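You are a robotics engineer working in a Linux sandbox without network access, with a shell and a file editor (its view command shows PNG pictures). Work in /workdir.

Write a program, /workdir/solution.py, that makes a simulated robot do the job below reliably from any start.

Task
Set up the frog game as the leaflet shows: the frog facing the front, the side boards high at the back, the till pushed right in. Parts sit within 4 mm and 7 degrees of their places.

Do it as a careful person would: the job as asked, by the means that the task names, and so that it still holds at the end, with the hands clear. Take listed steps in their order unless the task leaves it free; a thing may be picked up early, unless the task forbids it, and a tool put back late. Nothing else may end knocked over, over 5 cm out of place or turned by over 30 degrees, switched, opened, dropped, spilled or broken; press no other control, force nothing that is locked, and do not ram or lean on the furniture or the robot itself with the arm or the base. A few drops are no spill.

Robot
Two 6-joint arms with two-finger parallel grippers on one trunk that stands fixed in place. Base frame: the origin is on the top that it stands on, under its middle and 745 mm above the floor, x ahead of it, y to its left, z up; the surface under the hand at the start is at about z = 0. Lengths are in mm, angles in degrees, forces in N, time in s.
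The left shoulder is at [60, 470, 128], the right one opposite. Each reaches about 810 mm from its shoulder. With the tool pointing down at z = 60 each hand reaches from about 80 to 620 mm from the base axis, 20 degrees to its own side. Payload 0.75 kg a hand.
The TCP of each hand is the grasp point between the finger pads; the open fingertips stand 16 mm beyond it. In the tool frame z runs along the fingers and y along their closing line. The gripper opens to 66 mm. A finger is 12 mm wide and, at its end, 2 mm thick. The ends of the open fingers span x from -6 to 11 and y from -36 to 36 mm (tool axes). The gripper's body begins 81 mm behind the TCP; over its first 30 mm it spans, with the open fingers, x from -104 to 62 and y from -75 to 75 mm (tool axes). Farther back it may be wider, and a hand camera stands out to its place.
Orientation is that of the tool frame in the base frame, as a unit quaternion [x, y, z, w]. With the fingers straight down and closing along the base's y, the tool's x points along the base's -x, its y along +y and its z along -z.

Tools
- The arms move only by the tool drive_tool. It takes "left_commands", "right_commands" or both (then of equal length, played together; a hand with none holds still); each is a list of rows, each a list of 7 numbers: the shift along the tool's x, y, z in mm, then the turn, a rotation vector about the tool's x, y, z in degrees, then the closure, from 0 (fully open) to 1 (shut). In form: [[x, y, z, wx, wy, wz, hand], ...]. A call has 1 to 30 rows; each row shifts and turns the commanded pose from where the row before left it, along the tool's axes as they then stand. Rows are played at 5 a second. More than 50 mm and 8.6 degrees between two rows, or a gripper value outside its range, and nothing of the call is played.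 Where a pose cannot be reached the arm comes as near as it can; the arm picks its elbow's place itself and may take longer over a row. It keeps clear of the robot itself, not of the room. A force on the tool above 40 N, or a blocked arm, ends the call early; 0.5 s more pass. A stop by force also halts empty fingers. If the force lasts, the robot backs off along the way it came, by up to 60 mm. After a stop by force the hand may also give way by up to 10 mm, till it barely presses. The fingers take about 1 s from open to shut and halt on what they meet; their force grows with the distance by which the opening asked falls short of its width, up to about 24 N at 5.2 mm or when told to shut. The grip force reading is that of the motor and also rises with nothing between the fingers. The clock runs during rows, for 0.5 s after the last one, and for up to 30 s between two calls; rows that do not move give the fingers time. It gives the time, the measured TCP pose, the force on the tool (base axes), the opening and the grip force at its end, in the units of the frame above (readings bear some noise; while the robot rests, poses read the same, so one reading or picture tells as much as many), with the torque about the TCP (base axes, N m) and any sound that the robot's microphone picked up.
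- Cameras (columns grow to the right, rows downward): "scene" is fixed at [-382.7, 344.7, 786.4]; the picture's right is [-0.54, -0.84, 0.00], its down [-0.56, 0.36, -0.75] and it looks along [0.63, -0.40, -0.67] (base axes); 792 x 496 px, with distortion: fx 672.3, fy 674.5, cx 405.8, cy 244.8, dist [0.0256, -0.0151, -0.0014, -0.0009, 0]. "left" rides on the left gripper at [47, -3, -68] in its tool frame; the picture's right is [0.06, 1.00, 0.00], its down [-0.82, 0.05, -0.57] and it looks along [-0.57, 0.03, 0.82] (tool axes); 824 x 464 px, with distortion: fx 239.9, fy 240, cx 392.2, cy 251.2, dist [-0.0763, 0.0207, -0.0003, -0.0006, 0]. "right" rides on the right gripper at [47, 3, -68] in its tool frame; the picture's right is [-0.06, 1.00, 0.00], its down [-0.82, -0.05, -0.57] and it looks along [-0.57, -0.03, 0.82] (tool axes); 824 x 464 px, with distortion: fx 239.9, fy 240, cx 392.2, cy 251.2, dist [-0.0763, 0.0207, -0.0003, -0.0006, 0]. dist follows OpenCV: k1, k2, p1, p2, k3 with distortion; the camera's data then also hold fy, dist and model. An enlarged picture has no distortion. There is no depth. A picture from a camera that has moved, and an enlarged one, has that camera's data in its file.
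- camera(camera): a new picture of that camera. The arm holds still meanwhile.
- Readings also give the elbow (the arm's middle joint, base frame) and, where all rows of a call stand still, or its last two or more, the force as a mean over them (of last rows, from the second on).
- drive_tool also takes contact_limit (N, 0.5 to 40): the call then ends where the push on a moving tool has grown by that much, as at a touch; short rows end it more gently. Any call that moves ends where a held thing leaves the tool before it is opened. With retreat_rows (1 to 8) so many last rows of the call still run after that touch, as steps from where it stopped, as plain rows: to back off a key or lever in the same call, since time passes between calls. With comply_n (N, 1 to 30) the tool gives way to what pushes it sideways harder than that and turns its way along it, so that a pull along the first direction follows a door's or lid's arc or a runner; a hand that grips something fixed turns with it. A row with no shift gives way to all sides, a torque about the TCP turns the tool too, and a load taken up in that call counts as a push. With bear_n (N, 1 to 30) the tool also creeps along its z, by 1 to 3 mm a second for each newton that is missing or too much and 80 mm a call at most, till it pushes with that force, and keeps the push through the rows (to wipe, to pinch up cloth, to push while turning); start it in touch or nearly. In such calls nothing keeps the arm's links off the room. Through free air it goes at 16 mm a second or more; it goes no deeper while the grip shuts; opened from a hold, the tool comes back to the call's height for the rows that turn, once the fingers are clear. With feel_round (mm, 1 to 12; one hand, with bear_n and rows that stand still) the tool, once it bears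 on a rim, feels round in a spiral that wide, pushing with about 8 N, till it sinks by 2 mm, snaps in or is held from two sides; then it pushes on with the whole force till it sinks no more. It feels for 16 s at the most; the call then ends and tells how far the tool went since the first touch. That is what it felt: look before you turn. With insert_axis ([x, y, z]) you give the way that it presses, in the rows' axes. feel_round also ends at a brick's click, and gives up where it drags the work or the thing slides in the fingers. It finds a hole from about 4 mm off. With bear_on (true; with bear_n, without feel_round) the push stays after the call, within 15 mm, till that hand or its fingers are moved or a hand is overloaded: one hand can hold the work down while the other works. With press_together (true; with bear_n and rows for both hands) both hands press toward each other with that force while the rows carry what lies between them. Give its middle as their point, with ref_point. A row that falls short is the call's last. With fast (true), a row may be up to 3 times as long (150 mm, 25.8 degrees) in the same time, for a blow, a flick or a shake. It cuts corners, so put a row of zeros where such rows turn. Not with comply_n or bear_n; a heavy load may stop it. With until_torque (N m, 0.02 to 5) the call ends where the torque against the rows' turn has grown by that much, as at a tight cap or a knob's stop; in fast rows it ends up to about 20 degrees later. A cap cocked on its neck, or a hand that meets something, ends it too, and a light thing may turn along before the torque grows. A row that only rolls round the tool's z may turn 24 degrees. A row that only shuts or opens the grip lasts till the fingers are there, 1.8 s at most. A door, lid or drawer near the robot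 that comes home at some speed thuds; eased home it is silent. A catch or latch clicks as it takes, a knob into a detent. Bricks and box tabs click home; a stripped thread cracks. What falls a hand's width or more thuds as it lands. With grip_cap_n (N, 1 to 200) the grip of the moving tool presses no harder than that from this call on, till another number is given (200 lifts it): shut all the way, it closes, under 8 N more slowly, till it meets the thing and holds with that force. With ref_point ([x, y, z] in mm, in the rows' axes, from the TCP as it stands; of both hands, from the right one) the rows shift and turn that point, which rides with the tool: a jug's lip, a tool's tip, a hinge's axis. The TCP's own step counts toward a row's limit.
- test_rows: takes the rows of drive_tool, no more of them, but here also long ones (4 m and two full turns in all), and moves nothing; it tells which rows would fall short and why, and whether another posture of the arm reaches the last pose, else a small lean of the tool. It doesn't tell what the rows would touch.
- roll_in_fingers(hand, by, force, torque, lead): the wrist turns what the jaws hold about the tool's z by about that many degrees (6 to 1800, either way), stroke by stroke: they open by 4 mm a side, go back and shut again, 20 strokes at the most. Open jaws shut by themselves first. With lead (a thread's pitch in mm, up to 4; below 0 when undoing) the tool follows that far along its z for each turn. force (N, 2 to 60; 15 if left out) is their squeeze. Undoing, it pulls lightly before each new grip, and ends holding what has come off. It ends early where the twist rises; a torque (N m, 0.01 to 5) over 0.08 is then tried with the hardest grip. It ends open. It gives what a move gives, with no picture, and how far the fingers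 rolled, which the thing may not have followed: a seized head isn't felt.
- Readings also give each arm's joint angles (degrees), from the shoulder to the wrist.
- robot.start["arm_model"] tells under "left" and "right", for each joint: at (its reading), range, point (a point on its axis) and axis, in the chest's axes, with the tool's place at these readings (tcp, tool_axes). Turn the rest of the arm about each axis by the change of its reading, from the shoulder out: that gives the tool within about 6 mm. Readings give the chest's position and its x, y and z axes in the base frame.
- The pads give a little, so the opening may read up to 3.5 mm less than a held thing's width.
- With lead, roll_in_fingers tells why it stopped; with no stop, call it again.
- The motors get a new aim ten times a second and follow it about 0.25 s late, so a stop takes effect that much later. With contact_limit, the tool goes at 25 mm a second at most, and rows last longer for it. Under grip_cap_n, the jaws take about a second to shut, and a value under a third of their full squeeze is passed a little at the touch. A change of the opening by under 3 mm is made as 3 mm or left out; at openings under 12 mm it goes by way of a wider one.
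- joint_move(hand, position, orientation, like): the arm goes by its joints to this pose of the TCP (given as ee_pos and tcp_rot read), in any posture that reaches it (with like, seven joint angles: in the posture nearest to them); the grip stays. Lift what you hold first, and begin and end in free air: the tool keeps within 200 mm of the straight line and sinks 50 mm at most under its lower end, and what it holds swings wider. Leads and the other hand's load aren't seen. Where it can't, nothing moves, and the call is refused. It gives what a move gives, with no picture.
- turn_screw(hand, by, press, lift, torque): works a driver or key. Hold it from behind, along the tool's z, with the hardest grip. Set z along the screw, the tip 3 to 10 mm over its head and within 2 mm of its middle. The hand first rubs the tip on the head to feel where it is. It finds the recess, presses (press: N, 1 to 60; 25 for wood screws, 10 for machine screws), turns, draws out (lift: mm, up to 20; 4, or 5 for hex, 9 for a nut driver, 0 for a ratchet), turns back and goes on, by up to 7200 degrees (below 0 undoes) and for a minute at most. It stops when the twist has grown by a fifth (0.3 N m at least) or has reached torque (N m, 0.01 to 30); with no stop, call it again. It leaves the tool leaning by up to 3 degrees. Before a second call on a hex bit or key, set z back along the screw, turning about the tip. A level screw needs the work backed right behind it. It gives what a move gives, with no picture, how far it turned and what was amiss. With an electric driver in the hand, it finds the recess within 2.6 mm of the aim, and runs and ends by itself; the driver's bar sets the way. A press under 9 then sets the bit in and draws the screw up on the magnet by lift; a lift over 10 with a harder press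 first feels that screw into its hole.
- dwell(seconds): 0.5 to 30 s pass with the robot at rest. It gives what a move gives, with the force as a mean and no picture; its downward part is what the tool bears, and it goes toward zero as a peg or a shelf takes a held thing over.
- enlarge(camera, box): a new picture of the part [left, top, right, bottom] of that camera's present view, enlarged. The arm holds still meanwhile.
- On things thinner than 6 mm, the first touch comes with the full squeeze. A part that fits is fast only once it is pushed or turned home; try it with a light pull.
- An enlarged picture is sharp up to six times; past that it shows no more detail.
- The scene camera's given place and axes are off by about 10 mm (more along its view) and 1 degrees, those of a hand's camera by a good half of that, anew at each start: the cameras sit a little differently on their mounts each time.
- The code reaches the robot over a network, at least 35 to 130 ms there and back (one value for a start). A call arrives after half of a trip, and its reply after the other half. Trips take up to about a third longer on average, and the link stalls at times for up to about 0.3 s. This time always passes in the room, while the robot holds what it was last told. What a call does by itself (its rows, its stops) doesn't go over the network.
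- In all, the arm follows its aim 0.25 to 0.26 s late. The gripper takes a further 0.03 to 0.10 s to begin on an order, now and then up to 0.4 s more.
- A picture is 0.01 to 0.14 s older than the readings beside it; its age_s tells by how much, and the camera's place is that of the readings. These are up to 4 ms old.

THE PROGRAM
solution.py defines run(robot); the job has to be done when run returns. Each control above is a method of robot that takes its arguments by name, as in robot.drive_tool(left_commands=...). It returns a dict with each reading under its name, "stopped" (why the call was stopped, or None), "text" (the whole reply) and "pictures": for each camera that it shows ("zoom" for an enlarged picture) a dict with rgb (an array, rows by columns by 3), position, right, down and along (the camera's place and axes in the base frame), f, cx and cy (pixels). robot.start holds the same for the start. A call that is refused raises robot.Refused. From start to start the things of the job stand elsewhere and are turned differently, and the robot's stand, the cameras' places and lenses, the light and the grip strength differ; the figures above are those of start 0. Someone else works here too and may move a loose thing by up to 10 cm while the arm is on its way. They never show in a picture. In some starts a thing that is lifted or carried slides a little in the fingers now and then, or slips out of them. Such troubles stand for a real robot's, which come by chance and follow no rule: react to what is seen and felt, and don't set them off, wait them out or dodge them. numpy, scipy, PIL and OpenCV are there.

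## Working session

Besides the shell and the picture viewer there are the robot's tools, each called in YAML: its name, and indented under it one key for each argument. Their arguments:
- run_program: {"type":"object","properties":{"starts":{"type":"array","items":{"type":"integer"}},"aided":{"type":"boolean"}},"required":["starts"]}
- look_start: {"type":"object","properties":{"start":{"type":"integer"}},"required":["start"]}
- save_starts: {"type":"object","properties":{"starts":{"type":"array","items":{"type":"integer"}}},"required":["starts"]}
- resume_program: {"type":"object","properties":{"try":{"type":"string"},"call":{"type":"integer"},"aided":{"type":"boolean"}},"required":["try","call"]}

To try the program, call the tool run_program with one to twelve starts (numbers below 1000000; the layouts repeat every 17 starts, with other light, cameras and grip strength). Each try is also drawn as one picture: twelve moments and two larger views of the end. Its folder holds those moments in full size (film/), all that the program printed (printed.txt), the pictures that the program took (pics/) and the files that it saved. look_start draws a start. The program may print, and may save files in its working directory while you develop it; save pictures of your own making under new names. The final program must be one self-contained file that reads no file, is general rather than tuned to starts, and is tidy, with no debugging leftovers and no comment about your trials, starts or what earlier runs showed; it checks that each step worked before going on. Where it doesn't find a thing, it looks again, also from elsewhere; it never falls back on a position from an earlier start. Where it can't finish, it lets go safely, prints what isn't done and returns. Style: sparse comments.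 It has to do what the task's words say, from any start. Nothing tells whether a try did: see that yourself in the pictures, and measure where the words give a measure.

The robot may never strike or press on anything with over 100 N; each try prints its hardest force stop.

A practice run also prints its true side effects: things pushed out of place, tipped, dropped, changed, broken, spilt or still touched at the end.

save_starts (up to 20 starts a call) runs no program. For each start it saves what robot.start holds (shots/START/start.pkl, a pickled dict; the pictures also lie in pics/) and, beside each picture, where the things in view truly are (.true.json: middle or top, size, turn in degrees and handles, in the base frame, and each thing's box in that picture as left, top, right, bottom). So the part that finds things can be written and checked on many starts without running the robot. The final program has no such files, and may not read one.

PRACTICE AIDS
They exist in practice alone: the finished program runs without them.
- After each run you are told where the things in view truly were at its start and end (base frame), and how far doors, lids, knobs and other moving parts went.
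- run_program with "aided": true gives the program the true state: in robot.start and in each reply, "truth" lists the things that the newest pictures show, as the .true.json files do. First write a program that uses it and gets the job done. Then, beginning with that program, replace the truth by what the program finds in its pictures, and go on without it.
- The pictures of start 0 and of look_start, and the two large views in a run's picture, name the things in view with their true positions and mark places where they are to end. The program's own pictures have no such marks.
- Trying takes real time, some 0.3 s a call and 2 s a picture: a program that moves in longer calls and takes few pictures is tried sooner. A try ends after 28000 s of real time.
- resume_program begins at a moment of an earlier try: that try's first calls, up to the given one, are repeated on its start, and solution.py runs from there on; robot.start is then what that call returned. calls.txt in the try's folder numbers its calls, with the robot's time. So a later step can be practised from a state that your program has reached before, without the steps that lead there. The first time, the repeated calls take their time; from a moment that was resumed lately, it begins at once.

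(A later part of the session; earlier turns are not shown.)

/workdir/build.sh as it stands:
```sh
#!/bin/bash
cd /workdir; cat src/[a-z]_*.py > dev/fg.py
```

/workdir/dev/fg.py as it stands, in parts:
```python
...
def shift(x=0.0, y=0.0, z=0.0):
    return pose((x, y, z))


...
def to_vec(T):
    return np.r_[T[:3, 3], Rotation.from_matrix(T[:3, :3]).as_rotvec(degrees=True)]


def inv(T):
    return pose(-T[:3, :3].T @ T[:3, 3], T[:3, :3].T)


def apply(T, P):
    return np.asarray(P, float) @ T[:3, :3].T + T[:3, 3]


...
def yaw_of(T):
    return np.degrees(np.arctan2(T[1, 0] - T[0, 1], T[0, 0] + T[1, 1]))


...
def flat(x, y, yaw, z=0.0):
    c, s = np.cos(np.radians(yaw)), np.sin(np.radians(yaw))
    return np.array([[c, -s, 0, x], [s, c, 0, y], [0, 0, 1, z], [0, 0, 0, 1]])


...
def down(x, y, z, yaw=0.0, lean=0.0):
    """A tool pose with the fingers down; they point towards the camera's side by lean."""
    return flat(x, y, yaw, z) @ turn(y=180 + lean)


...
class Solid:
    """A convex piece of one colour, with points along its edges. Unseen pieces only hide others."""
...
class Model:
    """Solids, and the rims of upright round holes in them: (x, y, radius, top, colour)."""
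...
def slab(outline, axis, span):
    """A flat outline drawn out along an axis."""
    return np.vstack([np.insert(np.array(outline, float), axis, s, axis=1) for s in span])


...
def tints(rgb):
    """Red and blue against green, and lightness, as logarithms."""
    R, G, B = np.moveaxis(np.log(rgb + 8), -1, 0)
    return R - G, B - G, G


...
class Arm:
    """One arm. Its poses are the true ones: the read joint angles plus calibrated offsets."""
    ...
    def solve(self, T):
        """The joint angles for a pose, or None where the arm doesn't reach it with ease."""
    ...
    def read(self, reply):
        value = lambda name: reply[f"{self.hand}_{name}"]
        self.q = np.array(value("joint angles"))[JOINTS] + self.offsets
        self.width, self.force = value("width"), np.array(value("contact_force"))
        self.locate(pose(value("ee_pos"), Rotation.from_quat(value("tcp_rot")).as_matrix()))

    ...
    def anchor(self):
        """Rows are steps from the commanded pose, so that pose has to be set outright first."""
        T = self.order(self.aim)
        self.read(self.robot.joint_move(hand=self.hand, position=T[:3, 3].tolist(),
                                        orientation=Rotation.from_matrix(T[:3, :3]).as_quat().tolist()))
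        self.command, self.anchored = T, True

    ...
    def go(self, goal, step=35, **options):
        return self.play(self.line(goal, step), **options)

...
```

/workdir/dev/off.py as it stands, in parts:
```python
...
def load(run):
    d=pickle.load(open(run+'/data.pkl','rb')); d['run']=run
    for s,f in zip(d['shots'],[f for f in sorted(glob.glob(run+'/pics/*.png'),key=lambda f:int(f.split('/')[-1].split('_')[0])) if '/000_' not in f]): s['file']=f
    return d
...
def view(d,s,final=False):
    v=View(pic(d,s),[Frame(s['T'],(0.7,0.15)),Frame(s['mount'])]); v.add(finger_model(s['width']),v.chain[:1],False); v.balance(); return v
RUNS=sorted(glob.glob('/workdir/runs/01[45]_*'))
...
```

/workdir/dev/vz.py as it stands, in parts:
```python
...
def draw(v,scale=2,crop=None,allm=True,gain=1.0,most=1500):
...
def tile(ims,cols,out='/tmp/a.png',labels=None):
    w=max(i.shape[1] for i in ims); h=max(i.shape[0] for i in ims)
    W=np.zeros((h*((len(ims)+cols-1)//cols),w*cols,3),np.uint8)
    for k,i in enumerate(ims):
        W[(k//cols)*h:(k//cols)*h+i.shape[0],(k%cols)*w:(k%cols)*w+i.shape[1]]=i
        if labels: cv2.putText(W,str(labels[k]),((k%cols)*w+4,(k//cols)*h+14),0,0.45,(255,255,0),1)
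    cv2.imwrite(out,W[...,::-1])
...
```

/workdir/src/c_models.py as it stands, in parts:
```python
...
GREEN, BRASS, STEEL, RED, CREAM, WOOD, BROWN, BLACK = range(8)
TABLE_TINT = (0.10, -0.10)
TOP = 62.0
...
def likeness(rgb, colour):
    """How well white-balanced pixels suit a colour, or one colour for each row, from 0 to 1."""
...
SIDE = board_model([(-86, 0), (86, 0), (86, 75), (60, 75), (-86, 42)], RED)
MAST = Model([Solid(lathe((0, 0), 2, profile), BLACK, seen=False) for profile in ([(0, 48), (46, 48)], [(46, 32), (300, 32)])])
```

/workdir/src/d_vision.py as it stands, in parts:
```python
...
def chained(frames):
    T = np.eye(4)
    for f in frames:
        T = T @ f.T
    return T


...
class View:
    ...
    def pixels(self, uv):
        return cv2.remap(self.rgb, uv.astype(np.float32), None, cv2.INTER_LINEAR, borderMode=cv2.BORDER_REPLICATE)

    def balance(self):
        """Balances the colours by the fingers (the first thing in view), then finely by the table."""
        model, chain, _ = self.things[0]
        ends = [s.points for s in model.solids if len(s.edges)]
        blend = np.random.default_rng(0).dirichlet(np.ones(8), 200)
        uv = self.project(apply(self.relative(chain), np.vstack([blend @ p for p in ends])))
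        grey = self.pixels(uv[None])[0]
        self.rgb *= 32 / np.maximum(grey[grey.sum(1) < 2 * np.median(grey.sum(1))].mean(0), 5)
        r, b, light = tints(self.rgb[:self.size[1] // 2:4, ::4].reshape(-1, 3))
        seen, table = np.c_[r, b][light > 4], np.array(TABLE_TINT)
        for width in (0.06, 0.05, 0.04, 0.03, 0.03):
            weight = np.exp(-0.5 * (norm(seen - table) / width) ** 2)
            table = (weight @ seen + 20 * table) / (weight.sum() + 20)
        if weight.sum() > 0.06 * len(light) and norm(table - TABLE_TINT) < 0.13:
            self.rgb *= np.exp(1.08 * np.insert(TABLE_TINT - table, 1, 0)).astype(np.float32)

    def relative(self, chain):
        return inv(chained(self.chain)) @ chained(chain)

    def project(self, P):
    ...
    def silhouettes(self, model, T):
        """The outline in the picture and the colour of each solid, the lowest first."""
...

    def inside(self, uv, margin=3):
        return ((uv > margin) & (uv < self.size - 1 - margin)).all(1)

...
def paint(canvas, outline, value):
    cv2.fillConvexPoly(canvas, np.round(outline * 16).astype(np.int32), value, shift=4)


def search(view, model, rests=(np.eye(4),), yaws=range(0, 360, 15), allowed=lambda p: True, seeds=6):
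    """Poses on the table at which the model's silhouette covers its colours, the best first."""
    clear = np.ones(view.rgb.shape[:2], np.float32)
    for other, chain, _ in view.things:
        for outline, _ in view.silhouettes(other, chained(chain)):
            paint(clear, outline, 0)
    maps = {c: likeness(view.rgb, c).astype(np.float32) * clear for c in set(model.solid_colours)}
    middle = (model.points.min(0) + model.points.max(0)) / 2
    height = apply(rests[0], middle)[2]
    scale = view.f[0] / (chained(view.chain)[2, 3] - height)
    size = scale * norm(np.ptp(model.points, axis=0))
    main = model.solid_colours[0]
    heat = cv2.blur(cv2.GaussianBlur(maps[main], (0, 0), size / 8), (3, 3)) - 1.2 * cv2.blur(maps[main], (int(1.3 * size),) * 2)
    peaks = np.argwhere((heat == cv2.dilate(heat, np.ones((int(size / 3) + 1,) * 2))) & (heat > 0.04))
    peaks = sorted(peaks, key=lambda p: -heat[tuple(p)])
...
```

View /tmp/a.png

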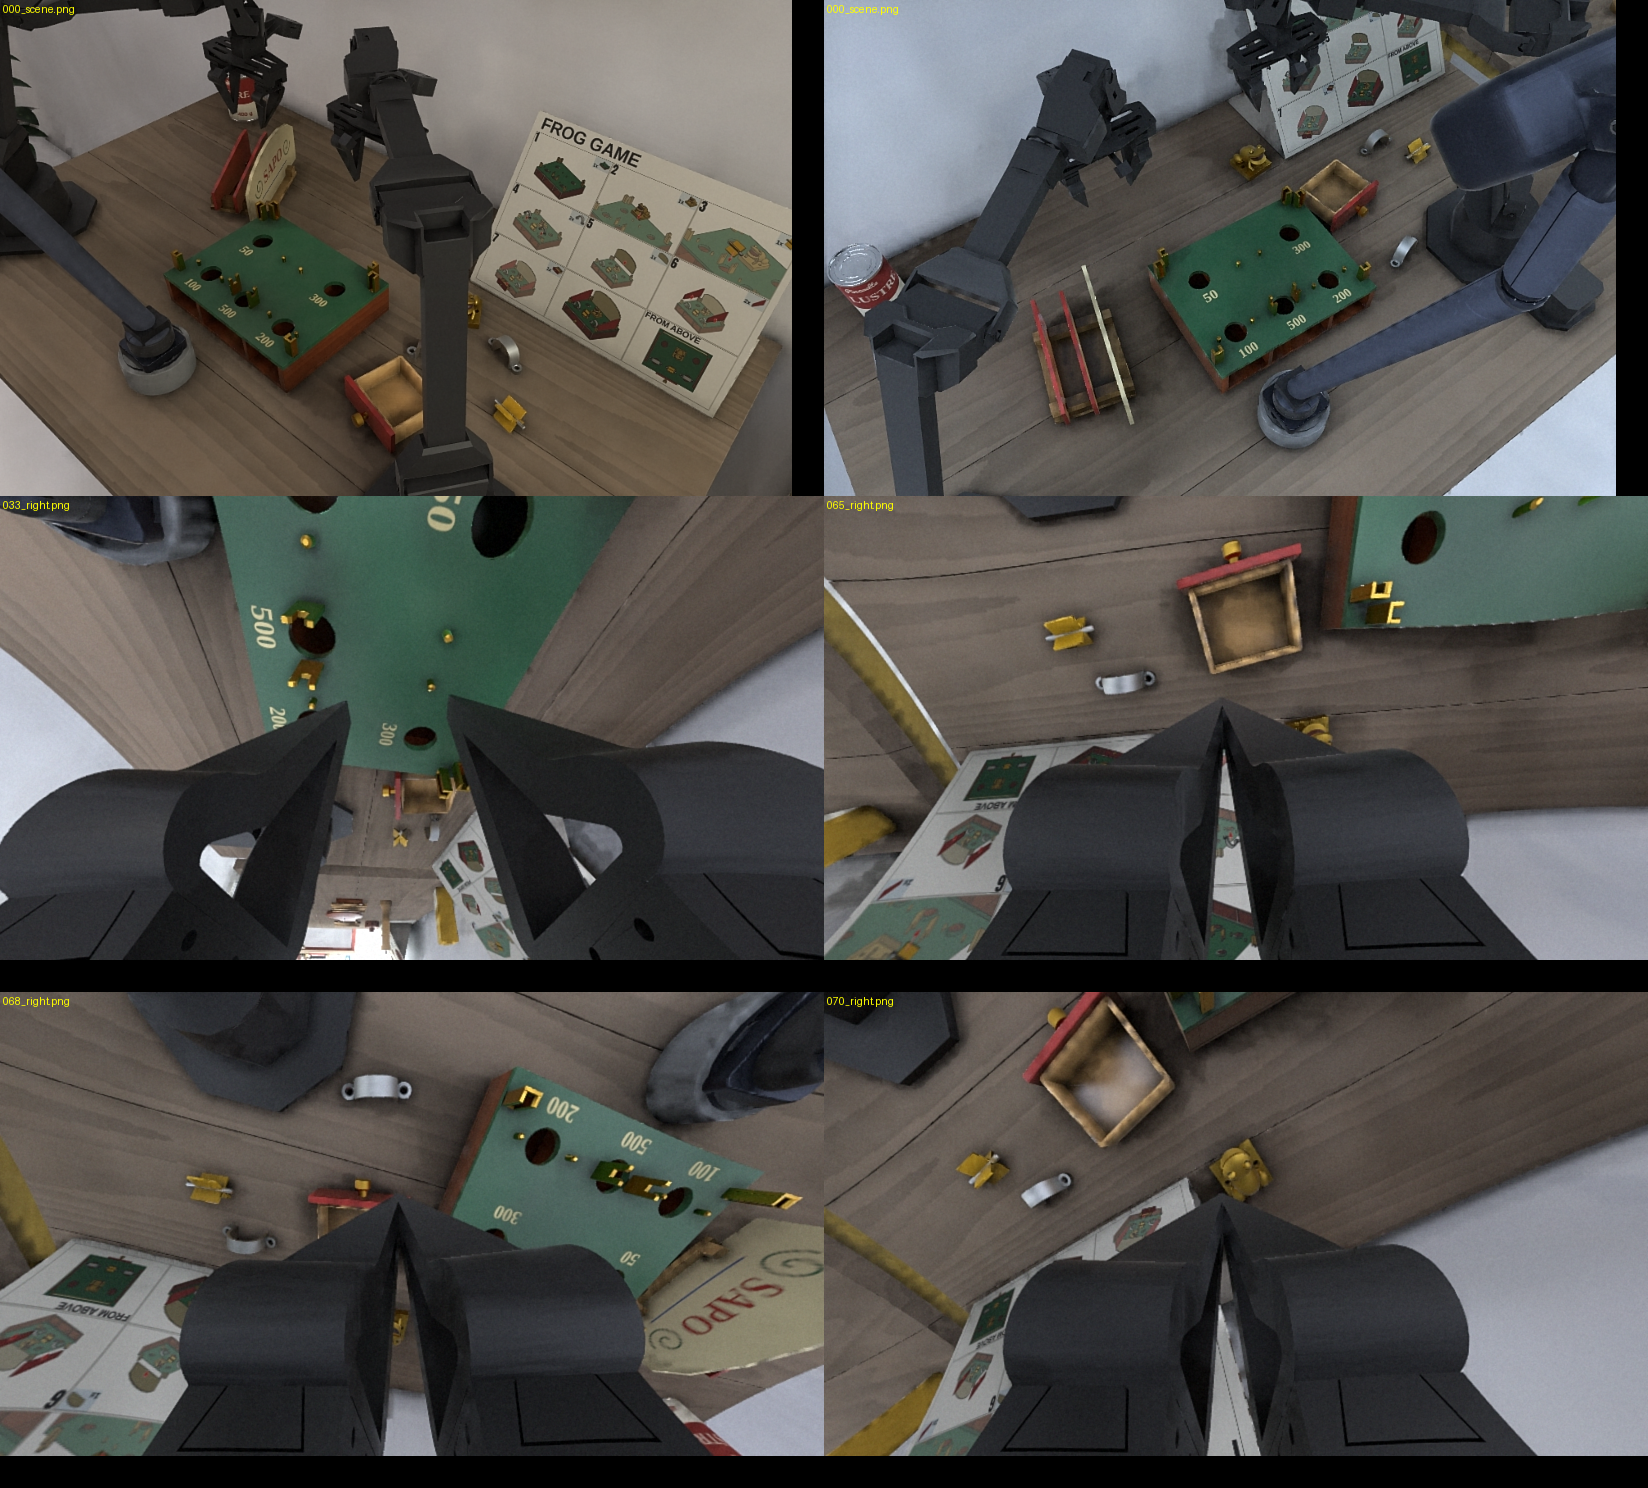

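```bash
cd /workdir && grep -n -B6 -A3 STOP runs/016_start40/log.txt | cut -c1-250; cat runs/016_start40/printed.txt; cat > solution.py <<'E'
import sys; sys.path.insert(0,'/workdir/dev')
from rec import *
def run(robot):
    a=Arm(robot,'right'); a.anchor(); a.go(down(260,-400,200))
    def test(G):
        v=to_vec(inv(a.command)@G)
        r=robot.test_rows(right_commands=[list(map(float,v))+[0]])
        return r
    r=test(down(150,-440,30,0)); print({k:v for k,v in r.items() if k!='pictures'})
    r=test(down(300,-440,30,0)); print({k:v for k,v in r.items() if k!='pictures'})
    for b in (0,60):
      for yaw in (0,45,90,135,170,-45,-90,-135):
        out=[]
        for lean in (0,20,-20):
            ok=None
            for rad in range(240,100,-10):
                G=down(60+rad*np.cos(np.radians(b)),-470+rad*np.sin(np.radians(b)),22,b+yaw,lean)
                if a.solve(G) is None: ok=(rad,'ik'); break
                t=test(G)['text']
                if 'short' in t or 'out of reach' in t: ok=(rad,t[:0]); break
            out.append(ok)
        print(b,yaw,out)
E
```

```text
35-in hand 0.58 [-0.05 -0.02 -0.3  -0.19  0.46  0.  ]
36-cabinet 0.8 [ 0.36  0.61  0.27  0.12 -0.11 -0.05]
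37-   [ 80 cabinet ]
38-===== paddle wheel
39-refit paddle wheel 0.77 [-1.84 -1.48 -0.26 -0.03  0.    0.39]
40-   [ 88 refit ]
41:STOP 89 right out of reach | t: 221.3
42-left_ee_pos: [218.3, 340.4, 242.0]
43-left_tcp_rot: [-0.025, 0.999, -0.001, -0.02]
44-left_contact_force: [0.3, 0.1, 0.8]
paddle wheel the right arm was stopped: out of reach
378 s real
```

run_program:
  starts: [40]
  aided: true

```text
start 40: the program ran to its end; ended at 32 s after 357 calls; force stops 0; side effects: none; picture: runs/019_start40/film.png
truly, at the start (base frame, mm): frog game cabinet middle [225.0, 16.0, 48.0], turned -82.0 degrees; arched back board middle [306.0, 236.0, 66.0], turned -10.0 degrees; sloping side board middle [320.0, 319.0, 46.0], turned -10.0 degrees; little bridge middle [235.0, -341.0, 19.0], turned -90.0 degrees; sloping side board middle [313.0, 277.0, 46.0], turned -10.0 degrees; little bridge middle [301.0, -348.0, 19.0], turned -63.0 degrees; brass frog middle [319.0, -244.0, 29.0], turned -99.0 degrees; paddle wheel middle [158.0, -340.0, 15.0], turned -15.0 degrees; token till middle [103.0, -226.0, 21.0], turned -83.0 degrees; board rest middle [313.0, 277.0, 12.0], turned -100.0 degrees; game leaflet middle [475.0, -392.0, 133.0], turned -90.0 degrees
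truly, at the end (base frame, mm): frog game cabinet middle [225.0, 16.0, 48.0], turned -82.0 degrees; arched back board middle [306.0, 236.0, 66.0], turned -10.0 degrees; sloping side board middle [320.0, 319.0, 46.0], turned -10.0 degrees; little bridge middle [235.0, -341.0, 19.0], turned -90.0 degrees; sloping side board middle [313.0, 277.0, 46.0], turned -10.0 degrees; little bridge middle [301.0, -348.0, 19.0], turned -63.0 degrees; brass frog middle [319.0, -244.0, 29.0], turned -99.0 degrees; paddle wheel middle [158.0, -340.0, 15.0], turned -15.0 degrees; token till middle [103.0, -226.0, 21.0], turned -83.0 degrees; game leaflet middle [475.0, -392.0, 133.0], turned -90.0 degrees; board rest middle [313.0, 277.0, 12.0], turned -100.0 degrees
3.0, 265.0], 'yaw': -90.0, 'tilt': 0, 'foot_top_z': [0.0, 265.0]}, {'name': 'board rest', 'centre': [313.0, 277.0, 12.0], 'size': [120.0, 150.0, 24.0], 'yaw': -100.0, 'tilt': 0, 'foot_top_z': [0.0, 24.0]}]}
{'stopped': None, 'text': 'every row is in reach', 'every row is in reach': '', 'truth': [{'name': 'frog game cabinet', 'centre': [225.0, 16.0, 48.0], 'size': [280.0, 220.0, 96.0], 'yaw': -82.0, 'tilt': 0, 'foot_top_z': [0.0, 96.0]}, {'name': 'arched back board', 'centre': [306.0, 236.0, 66.0], 'size': [236.0, 6.0, 115.0], 'yaw': -10.0, 'tilt': 0, 'foot_top_z': [9.0, 124.0]}, {'name': 'sloping side board', 'centre': [320.0, 319.0, 46.0], 'size': [172.0, 6.0, 75.0], 'yaw': -10.0, 'tilt': 0, 'foot_top_z': [9.0, 84.0]}, {'name': 'little bridge', 'centre': [235.0, -341.0, 19.0], 'size': [74.0, 18.0, 38.0], 'yaw': -90.0, 'tilt': 0, 'foot_top_z': [0.0, 39.0]}, {'name': 'sloping side board', 'centre': [313.0, 277.0, 46.0], 'size': [172.0, 6.0, 75.0], 'yaw': -10.0, 'tilt': 0, 'foot_top_z': [9.0, 84.0]}, {'name': 'little bridge',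 'centre': [301.0, -348.0, 19.0], 'size': [74.0, 18.0, 38.0], 'yaw': -63.0, 'tilt': 0, 'foot_top_z': [0.0, 39.0]}, {'name': 'brass frog', 'centre': [319.0, -244.0, 29.0], 'size': [54.0, 61.0, 57.0], 'yaw': -99.0, 'tilt': 0, 'foot_top_z': [0.0, 57.0]}, {'name': 'paddle wheel', 'centre': [158.0, -340.0, 15.0], 'size': [29.0, 29.0, 58.0], 'yaw': -15.0, 'tilt': 90, 'foot_top_z': [0.0, 29.0]}, {'name': 'token till', 'centre': [103.0, -226.0, 21.0], 'size': [116.0, 112.0, 42.0], 'yaw': -83.0, 'tilt': 0, 'foot_top_z': [0.0, 42.0]}, {'name': 'game leaflet', 'centre': [475.0, -392.0, 133.0], 'size': [420.0, 193.0, 265.0], 'yaw': -90.0, 'tilt': 0, 'foot_top_z': [0.0, 265.0]}, {'name': 'board rest', 'centre': [313.0, 277.0, 12.0], 'size': [120.0, 150.0, 24.0], 'yaw': -100.0, 'tilt': 0, 'foot_top_z': [0.0, 24.0]}]}
0 0 [(130, ''), (110, ''), (190, '')]
0 45 [(160, ''), (150, ''), (170, '')]
0 90 [(170, ''), (160, ''), (170, '')]
0 135 [(170, ''), (180, ''), (160, '')]
0 170 [(150, ''), (240, ''), (240, 'ik')]
0 -45 [(170, ''), (150, ''), (180, '')]
0 -90 [(170, ''), (170, ''), (160, '')]
0 -135 [(170, ''), (190, ''), (150, '')]
60 0 [(130, ''), (120, ''), (190, '')]
60 45 [(160, ''), (140, ''), (170, '')]
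60 90 [(170, ''), (170, ''), (180, '')]
60 135 [(240, ''), (240, ''), (240, '')]
60 170 [(240, ''), (240, ''), (240, 'ik')]
60 -45 [(170, ''), (150, ''), (180, '')]
60 -90 [(170, ''), (170, ''), (170, '')]
60 -135 [(170, ''), (180, ''), (160, '')]
```

```bash
cd /workdir && python - <<'E'
import cv2,numpy as np,pickle
ims=[cv2.resize(cv2.imread(f'runs/016_start1/v/{n}.jpg')[60:420,230:560],None,fx=1.6,fy=1.6,interpolation=cv2.INTER_CUBIC) for n in ('123_cabinet','136_refit','143_cabinet','148_cabinet','155_cabinet','158_cabinet')]
cv2.imwrite('/tmp/a.png',np.vstack([np.hstack(ims[:3]),np.hstack(ims[3:])]))
d=pickle.load(open('runs/016_start1/data.pkl','rb'))
for s in d['shots'][-5:]: print(s['n'],[(t['centre'],t['tilt'],t.get('foot_top_z')) for t in s['truth'] if 'bridge' in t['name']])
E
```

```text
136 [([154.0, 75.0, 81.0], 0, [62.0, 101.0]), ([394.0, -361.0, 19.0], 0, [0.0, 39.0])]
143 [([154.0, 75.0, 81.0], 0, [62.0, 101.0]), ([193.0, -93.0, 133.0], 5, [111.0, 155.0])]
148 [([154.0, 75.0, 81.0], 0, [62.0, 101.0]), ([195.0, -89.0, 103.0], 0, [84.0, 123.0])]
155 [([154.0, 75.0, 81.0], 0, [62.0, 101.0]), ([195.0, -91.0, 102.0], 3, [81.0, 124.0])]
158 [([154.0, 75.0, 81.0], 0, [62.0, 101.0]), ([195.0, -89.0, 85.0], 6, [62.0, 108.0])]
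```

View /tmp/a.png

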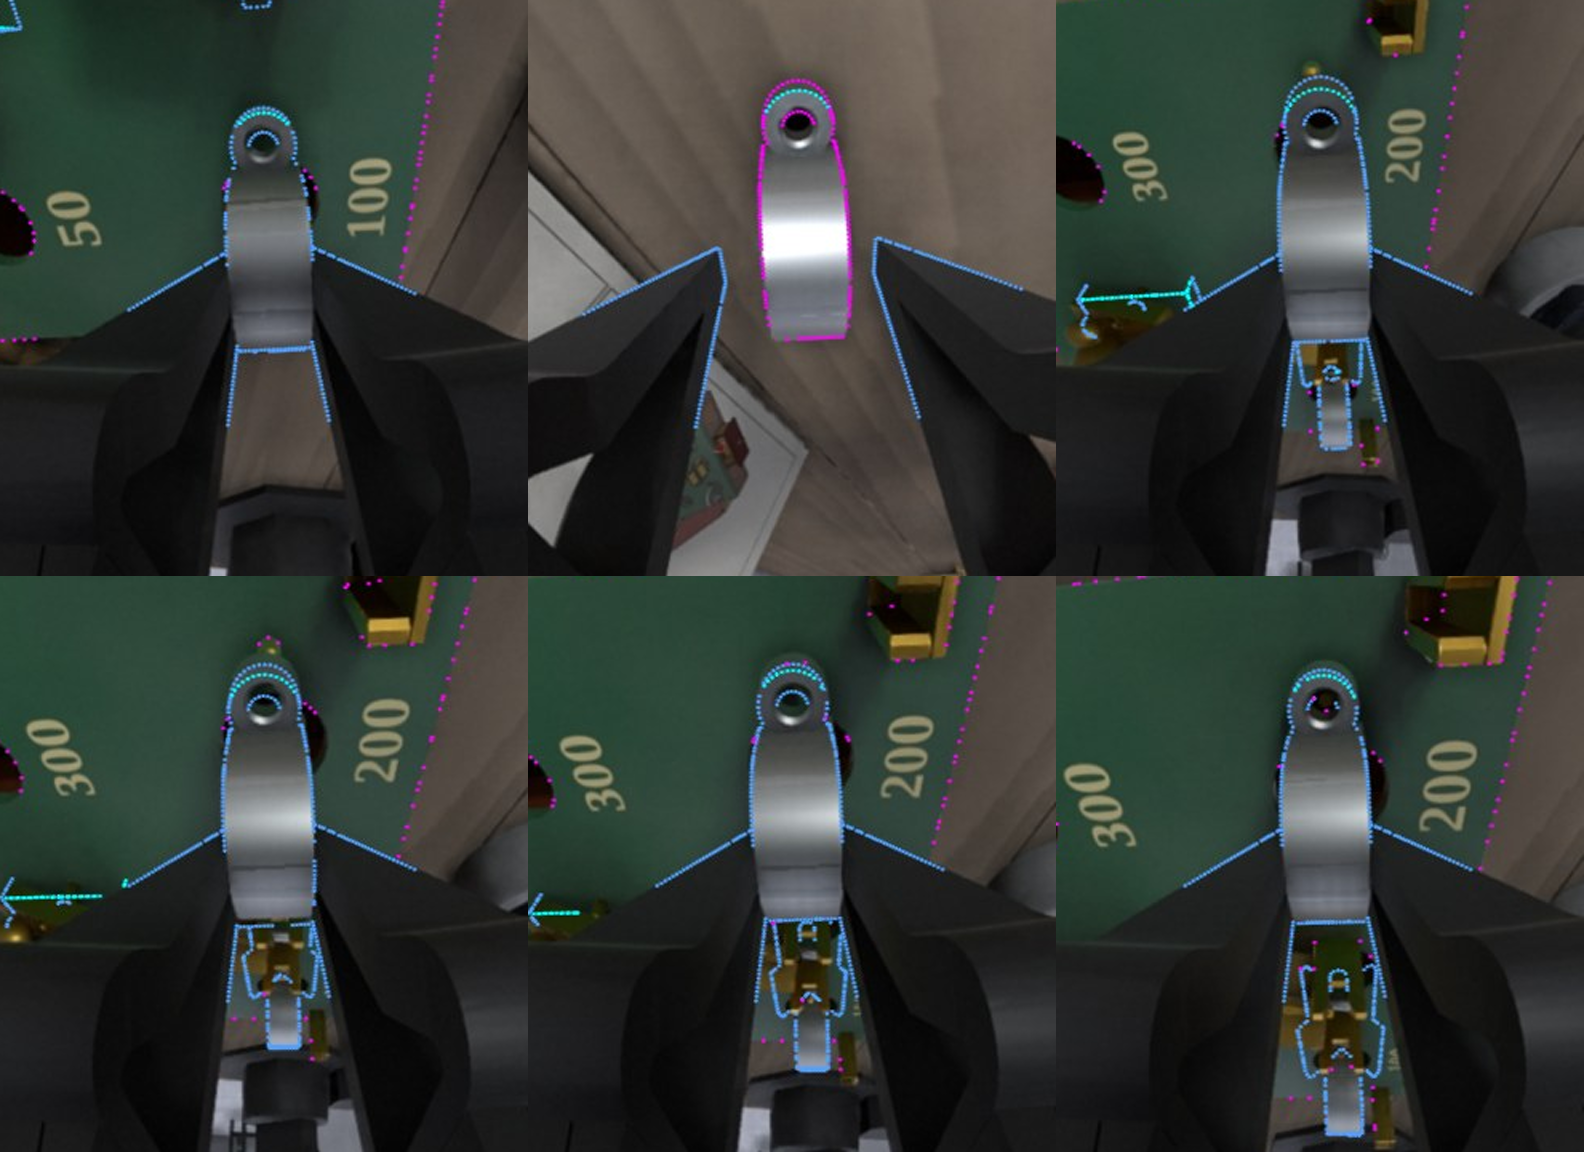

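```bash
cd /workdir
python - <<'E'
import re
s=open('src/d_vision.py').read()
old=s[s.index("        model, chain, _ = self.things[0]"):s.index("        r, b, light = tints(self.rgb[:self")]
new='''        model, chain, _ = self.things[0]
        blend = lambda P: np.random.default_rng(0).dirichlet(np.full(len(P), 0.5), 400) @ P
        P = apply(self.relative(chain), np.vstack([blend(s.points) for s in model.solids if not len(s.edges)]))
        uv = self.project(P)
        grey = self.pixels(uv[None, self.inside(uv) & (P[:, 2] > 10)])[0]
        grey = grey[grey.sum(1) < 2 * np.percentile(grey.sum(1), 30)]
        self.rgb *= 26 / np.maximum(np.median(grey, 0), 5)
'''
s=s.replace(old,new); open('src/d_vision.py','w').write(s)
E
./build.sh; cat > /tmp/w4.py <<'E'
import sys; sys.path.insert(0,'/workdir/dev')
from off import *
ims=[];labs=[]
for r in RUNS:
    d=load(r); tags=[s['tag'] for s in d['shots']]
    if r==RUNS[0]: print(tags)
    s=[s for s in d['shots'] if s['tag'].startswith('area')][0]
    v=view(d,s); ims.append(draw(v,0.6)); labs.append(r[-8:])
tile(ims,4,labels=labs)
E
python /tmp/w4.py
```

```text
['calib', 'calib', 'calib', 'calib', 'calib', 'calib', 'calib', 'calib', 'calib', 'calib', 'calib', 'calib', 'calib', 'area', 'area', 'area', 'area', 'little bridge', 'little bridge', 'brass frog', 'paddle wheel', 'token till', 'rack', 'rack', 'rack', 'arched back board', 'sloping side board', 'sloping side board']
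```

View /tmp/a.png

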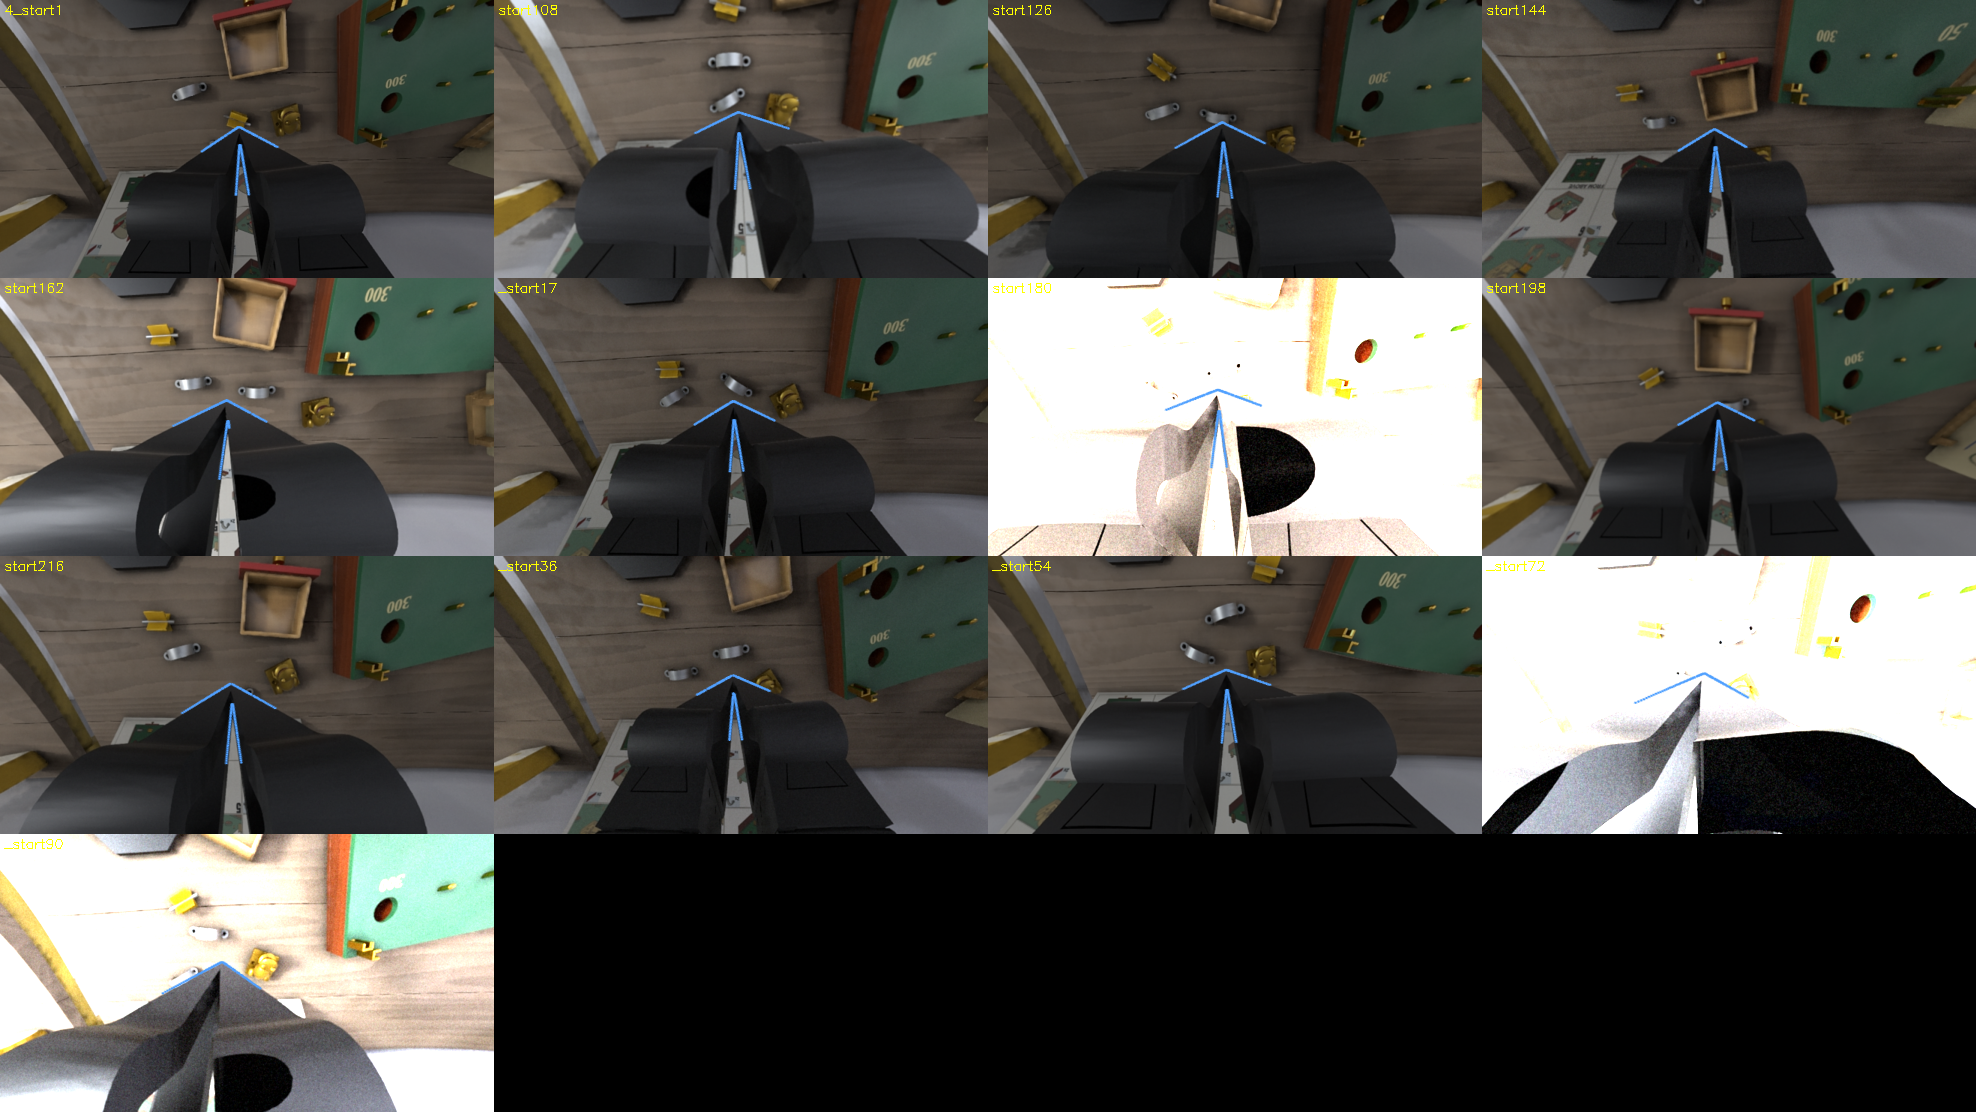

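```bash
cd /workdir && cat dev/survey.py
```

```text
from rec import *
def run(robot):
    t0=time.time(); robot=Spy(robot)
    R,L=Arm(robot,'right'),Arm(robot,'left'); TAG[0]='calib'
    C=calibrate([R,L])
    T={}
    for s in [robot.start]+SHOTS:
        for t in s['truth'] or []: T[t['name'],tuple(t['centre'])]=t
    c=[t for t in T.values() if 'cabinet' in t['name']][0]
    print('cab',C[:3,3]-[*c['centre'][:2],0],round(yaw_of(C)-c['yaw'],2),round(time.time()-t0),robot.last['t'])
    TAG[0]='area'; R.opening=0
    for p,yaw in (((290,-330),30),((170,-300),60),((260,-420),-80),((330,-280),140)):
        g=R.gaze(np.r_[p,0],300,yaw,10)
        if R.solve(g) is None: log('noreach',p); continue
        R.go(g); R.look()
    R.opening=66
    for s in SHOTS:
        for t in s['truth'] or []: T[t['name'],tuple(t['centre'])]=t
    for t in T.values():
        n=t['name']
        if n in ('brass frog','paddle wheel','little bridge','token till'):
            TAG[0]=n; x,y,_=t['centre']; yaw=wrap(t['yaw']+(0 if n=='paddle wheel' else 90))
            lean=-20 if x>350 else 0
            R.go(down(x,y,150,yaw,lean)); R.go(down(x,y,100 if n!='token till' else 130,yaw,lean)); R.settle(R.aim); R.look()
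            R.go(down(x,y,150,yaw,lean))
    park(R)
    TAG[0]='rack'; L.opening=0
    for p,yaw in (((290,260),40),((290,260),-50),((290,260),130)):
        g=L.gaze(np.r_[p,40],300,yaw,10)
        if L.solve(g) is None: log('noreach',p); continue
        L.go(g); L.look()
    L.opening=24
    for t in T.values():
        if 'board' in t['name'] and 'rest' not in t['name']:
            TAG[0]=t['name']; x,y,_=t['centre']
            g=down(x,y,t['foot_top_z'][1]+60,t['yaw'])
            if L.solve(g) is None: log('noreach',t['name']); continue
            L.go(shift(0,0,30)@g); L.go(g); L.settle(L.aim); L.look(); L.go(shift(0,0,30)@g)
    dump(C=C,truth=list(T.values()),start={k:v for k,v in robot.start.items() if k!='pictures'},offsets={'right':R.offsets,'left':L.offsets},mounts={'right':R.mount.T,'left':L.mount.T})
    print(round(time.time()-t0),robot.last['t'],robot.n)
```

```bash
cd /workdir && python - <<'E'
s=open('src/d_vision.py').read()
old=s[s.index("        model, chain, _ = self.things[0]"):s.index("        r, b, light = tints(self.rgb[:self")]
new='''        model, chain, _ = self.things[0]

        def grey(solids):
            blend = lambda P: np.random.default_rng(0).dirichlet(np.full(len(P), 0.7), 300) @ P
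            uv = self.project(apply(self.relative(chain), np.vstack([blend(s.points) for s in solids])))
            seen = self.pixels(uv[None, self.inside(uv)])[0] + 0.5
            seen = seen[seen.sum(1) > min(20, 0.5 * seen.sum(1).max())]
            return np.median(seen[seen.sum(1) < 2 * np.percentile(seen.sum(1), 30)], 0)

        ends, roots = grey(model.solids[::3]), grey(model.solids[1::3] + model.solids[2::3])
        self.rgb *= (30 * roots[1] / roots / max(ends[1], roots[1])).astype(np.float32)
'''
s=s.replace(old,new); open('src/d_vision.py','w').write(s)
E
./build.sh; cat > /tmp/w4.py <<'E'
import sys; sys.path.insert(0,'/workdir/dev')
from off import *
ims=[];labs=[]
for r in RUNS:
    d=load(r); 
    for s in [s for s in d['shots'] if s['tag'].startswith(sys.argv[1])][int(sys.argv[2]):][:1]:
        v=view(d,s); ims.append(draw(v,0.6)); labs.append(r[-8:])
tile(ims,4,labels=labs)
E
python /tmp/w4.py area 3
```

```text
(no output)
```

View /tmp/a.png

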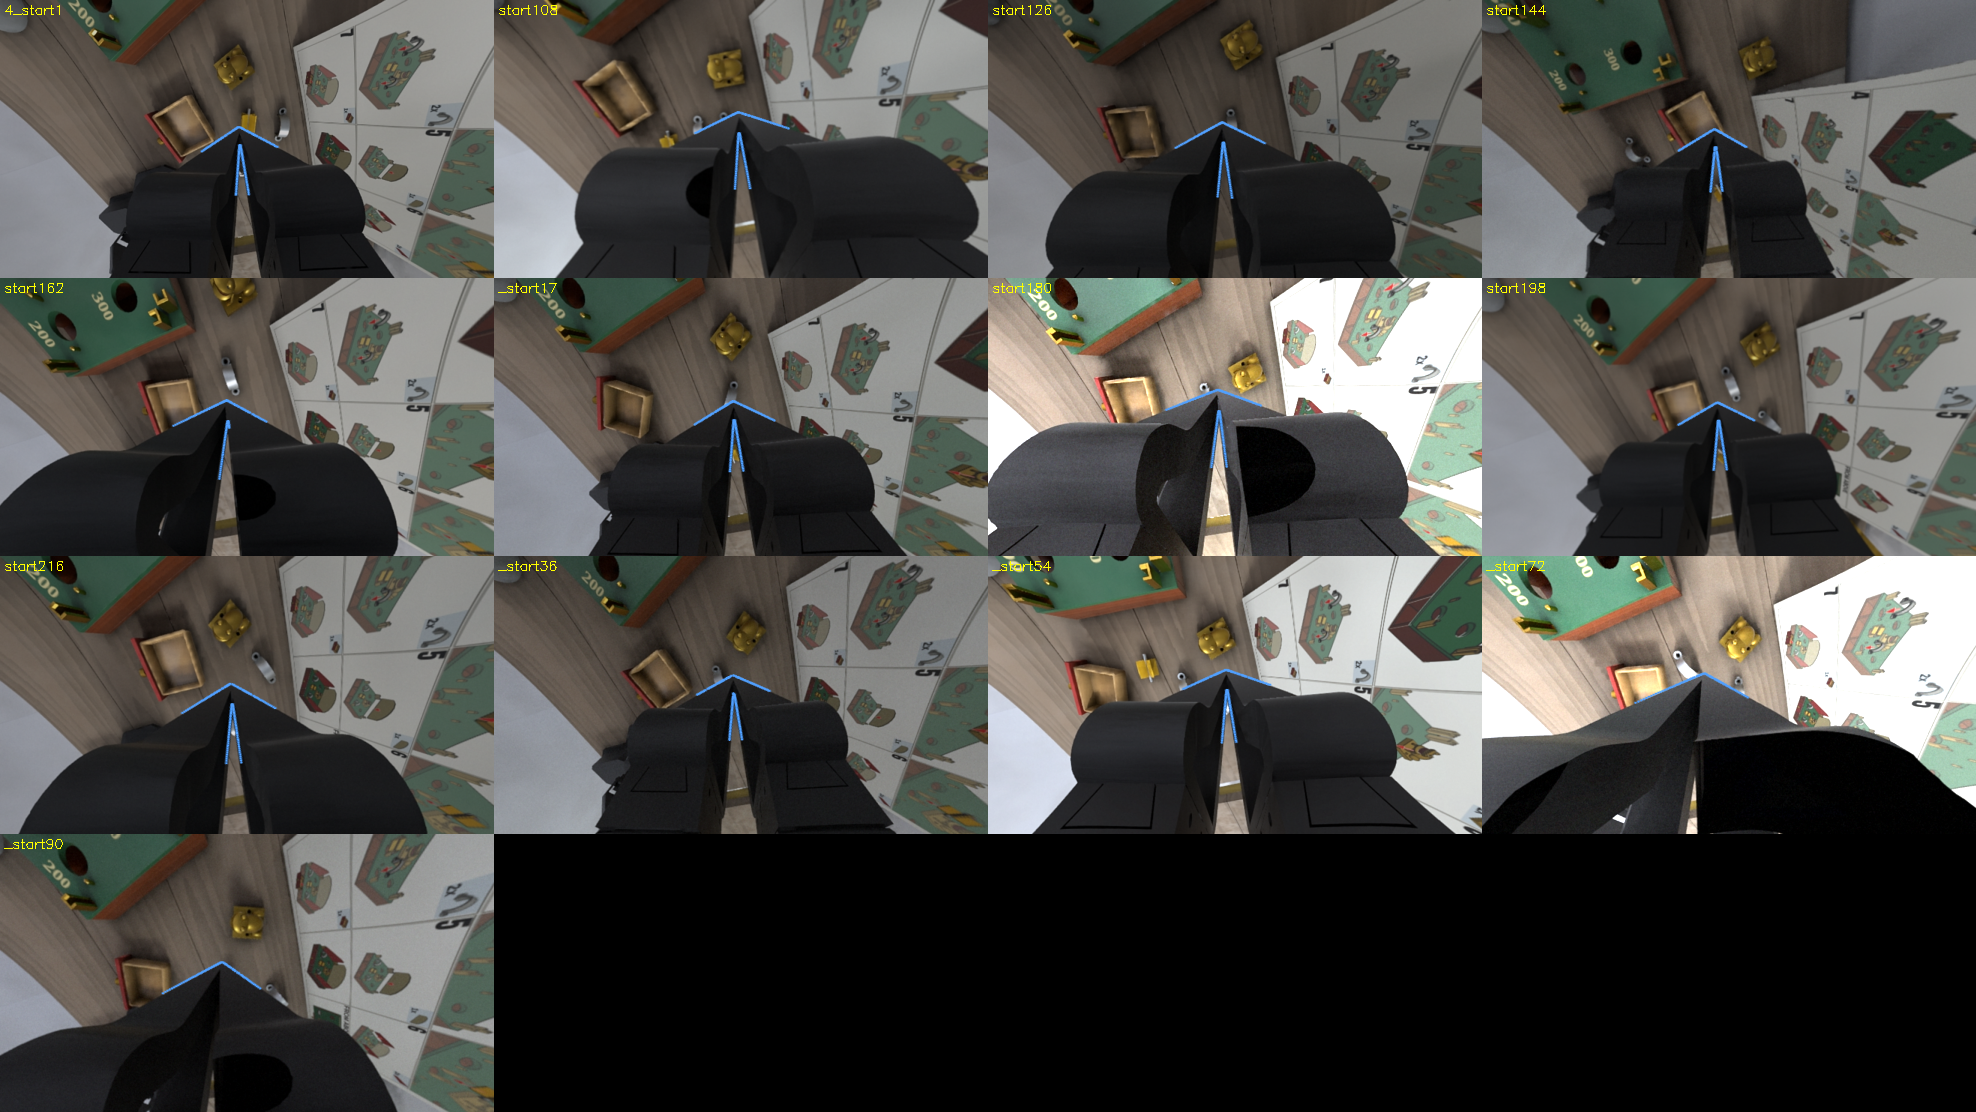

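```bash
cd /workdir && python - <<'E'
s=open('src/d_vision.py').read()
s=s.replace('''        seen, table = np.c_[r, b][light > 4], np.array(TABLE_TINT)
''','''        seen, table = np.c_[r, b][light > 4], np.array(TABLE_TINT)
''')
s=s.replace('''            self.rgb *= np.exp(1.08 * np.insert(TABLE_TINT - table, 1, 0)).astype(np.float32)
''','''            dim = TABLE_LIGHT - weight @ light[light > 4] / weight.sum()
            self.rgb *= np.exp(1.08 * np.insert(TABLE_TINT - table, 1, 0) + dim).astype(np.float32)
''')
s+='''def find_leaflet(view):
    """The leaflet's pose, from the white margin along its foot and its near side; None if it isn't seen."""
    clear = view.clear()
    paper = (2 * likeness(view.rgb, STEEL) - 1) * clear
    face = lambda y, s: np.stack(np.broadcast_arrays(0.39 * s, y, 0.92 * s), 1)
    along, up = np.linspace(-400, -10, 40), np.linspace(10, 150, 20)
    inner = np.vstack([face(along, 5), face(-5, up)])
    outer = np.vstack([face(along, 0) - (8, 0, 0), face(10, up)])
    places = np.mgrid[250:620:5, -420:-60:6, 0:1].reshape(3, -1).T
    camera, best = inv(chained(view.chain)), (12, None)
    for yaw in range(-21, 22, 3):
        def seen(P):
            uv = view.project(apply(camera, (places[:, None] + apply(flat(0, 0, yaw), P)).reshape(-1, 3)))
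            return cv2.remap(paper, uv.astype(np.float32).reshape(len(places), -1, 2), None, cv2.INTER_LINEAR)

        score = np.minimum(seen(inner), -seen(outer)).sum(1)
        if score.max() > best[0]:
            best = score.max(), flat(*places[score.argmax(), :2], yaw)
    log("leaflet", best[0])
    return best[1]


'''
s=s.replace('''    clear = np.ones(view.rgb.shape[:2], np.float32)
    for other, chain, _ in view.things:
        for outline, _ in view.silhouettes(other, chained(chain)):
            paint(clear, outline, 0)
    maps =''','''    clear = view.clear()
    maps =''')
s=s.replace('''    def inside(self, uv, margin=3):''','''    def clear(self):
        """1 where none of the modelled things is in the picture, else 0."""
        mask = np.ones(self.rgb.shape[:2], np.float32)
        for model, chain, _ in self.things:
            for outline, _ in self.silhouettes(model, chained(chain)):
                paint(mask, outline, 0)
        return mask

    def inside(self, uv, margin=3):''')
open('src/d_vision.py','w').write(s)
s=open('src/c_models.py').read()
s=s.replace("TABLE_TINT = (0.10, -0.10)","TABLE_TINT, TABLE_LIGHT = (0.10, -0.10), 4.75")
s=s.replace('''MAST = Model(''','''LEAFLET = Model([Solid(slab([(0, 0), (193, 0), (112, 265)], 1, (-420, 0)), STEEL, seen=False)])
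MAST = Model(''')
open('src/c_models.py','w').write(s)
E
./build.sh; cat > /tmp/w5.py <<'E'
import sys; sys.path.insert(0,'/workdir/dev')
from off import *
import time
fg.log=lambda *a: print(*a,end=' ')
for r in RUNS:
    d=load(r); c=[t for t in d['truth'] if 'cabinet' in t['name']][0]; o=d['C'][:2,3]-c['centre'][:2]
    t=[t for t in d['truth'] if 'leaflet' in t['name']][0]
    L=flat(*(o+t['centre'][:2]),t['yaw']+90)@shift(-96,210,0)
    print(r[-9:],L[:2,3].round(),round(yaw_of(L)),end=' : ')
    for s in [s for s in d['shots'] if s['tag']=='area'][2:]:
        v=view(d,s); t0=time.time(); T=find_leaflet(v)
        print(None if T is None else to_vec(inv(L)@T)[[0,1,5]].round(),round(time.time()-t0,1),end=' | ')
    print()
E
python /tmp/w5.py;  python /tmp/w4.py rack 0
```

```text
14_start1 [ 451. -229.] 1 : leaflet 31.98383 [ -1. -23.   2.] 0.5 | leaflet 37.0 [-1. -5.  2.] 0.5 | 
_start108 [ 386. -179.] 0 : leaflet 24.0 [   4. -127.    0.] 0.4 | leaflet 20.728863 [-1. -7.  3.] 0.5 | 
_start126 [ 442. -245.] 2 : leaflet 28.0 [-7.  6.  1.] 0.4 | leaflet 37.0 [ 2. -7. -2.] 0.5 | 
_start144 [ 401. -291.] 0 : leaflet 29.83352 [ 4. 21.  0.] 0.4 | leaflet 32.002895 [-1.  3.  3.] 0.5 | 
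_start162 [ 414. -224.] 5 : leaflet 27.0 [-0. 44.  1.] 0.5 | leaflet 34.410713 [ 6. -4. -2.] 0.5 | 
5_start17 [ 418. -230.] 4 : leaflet 29.0 [  1. -17.  -1.] 0.5 | leaflet 36.0 [-3. -4.  2.] 0.5 | 
_start180 [ 437. -200.] 0 : leaflet 23.492188 [ 18. -22.  -3.] 0.5 | leaflet 24.910908 [ 3. -4.  0.] 0.5 | 
_start198 [ 495. -245.] -1 : leaflet 31.0 [-1.  5.  1.] 0.5 | leaflet 36.53125 [-0. -7.  1.] 0.5 | 
_start216 [ 445. -174.] -2 : leaflet 30.0 [ -2. -78.  -1.] 0.6 | leaflet 28.058594 [ 0. -6. -1.] 0.5 | 
5_start36 [ 453. -206.] -1 : leaflet 28.910736 [11. 26. -2.] 0.5 | leaflet 29.88196 [ 2. -4.  1.] 0.5 | 
5_start54 [ 386. -204.] -1 : leaflet 23.53125 [ 8. 36. -2.] 0.5 | leaflet 27.999348 [-1. -6. -2.] 0.5 | 
5_start72 [ 444. -244.] -1 : leaflet 25.0 [ 12. -44.  -2.] 0.6 | leaflet 33.962055 [ 6. -2.  1.] 0.6 | 
5_start90 [ 456. -175.] -1 : leaflet 29.0 [-10. -89.   1.] 0.5 | leaflet 31.901953 [ -6. -11.   1.] 0.5 | 
```

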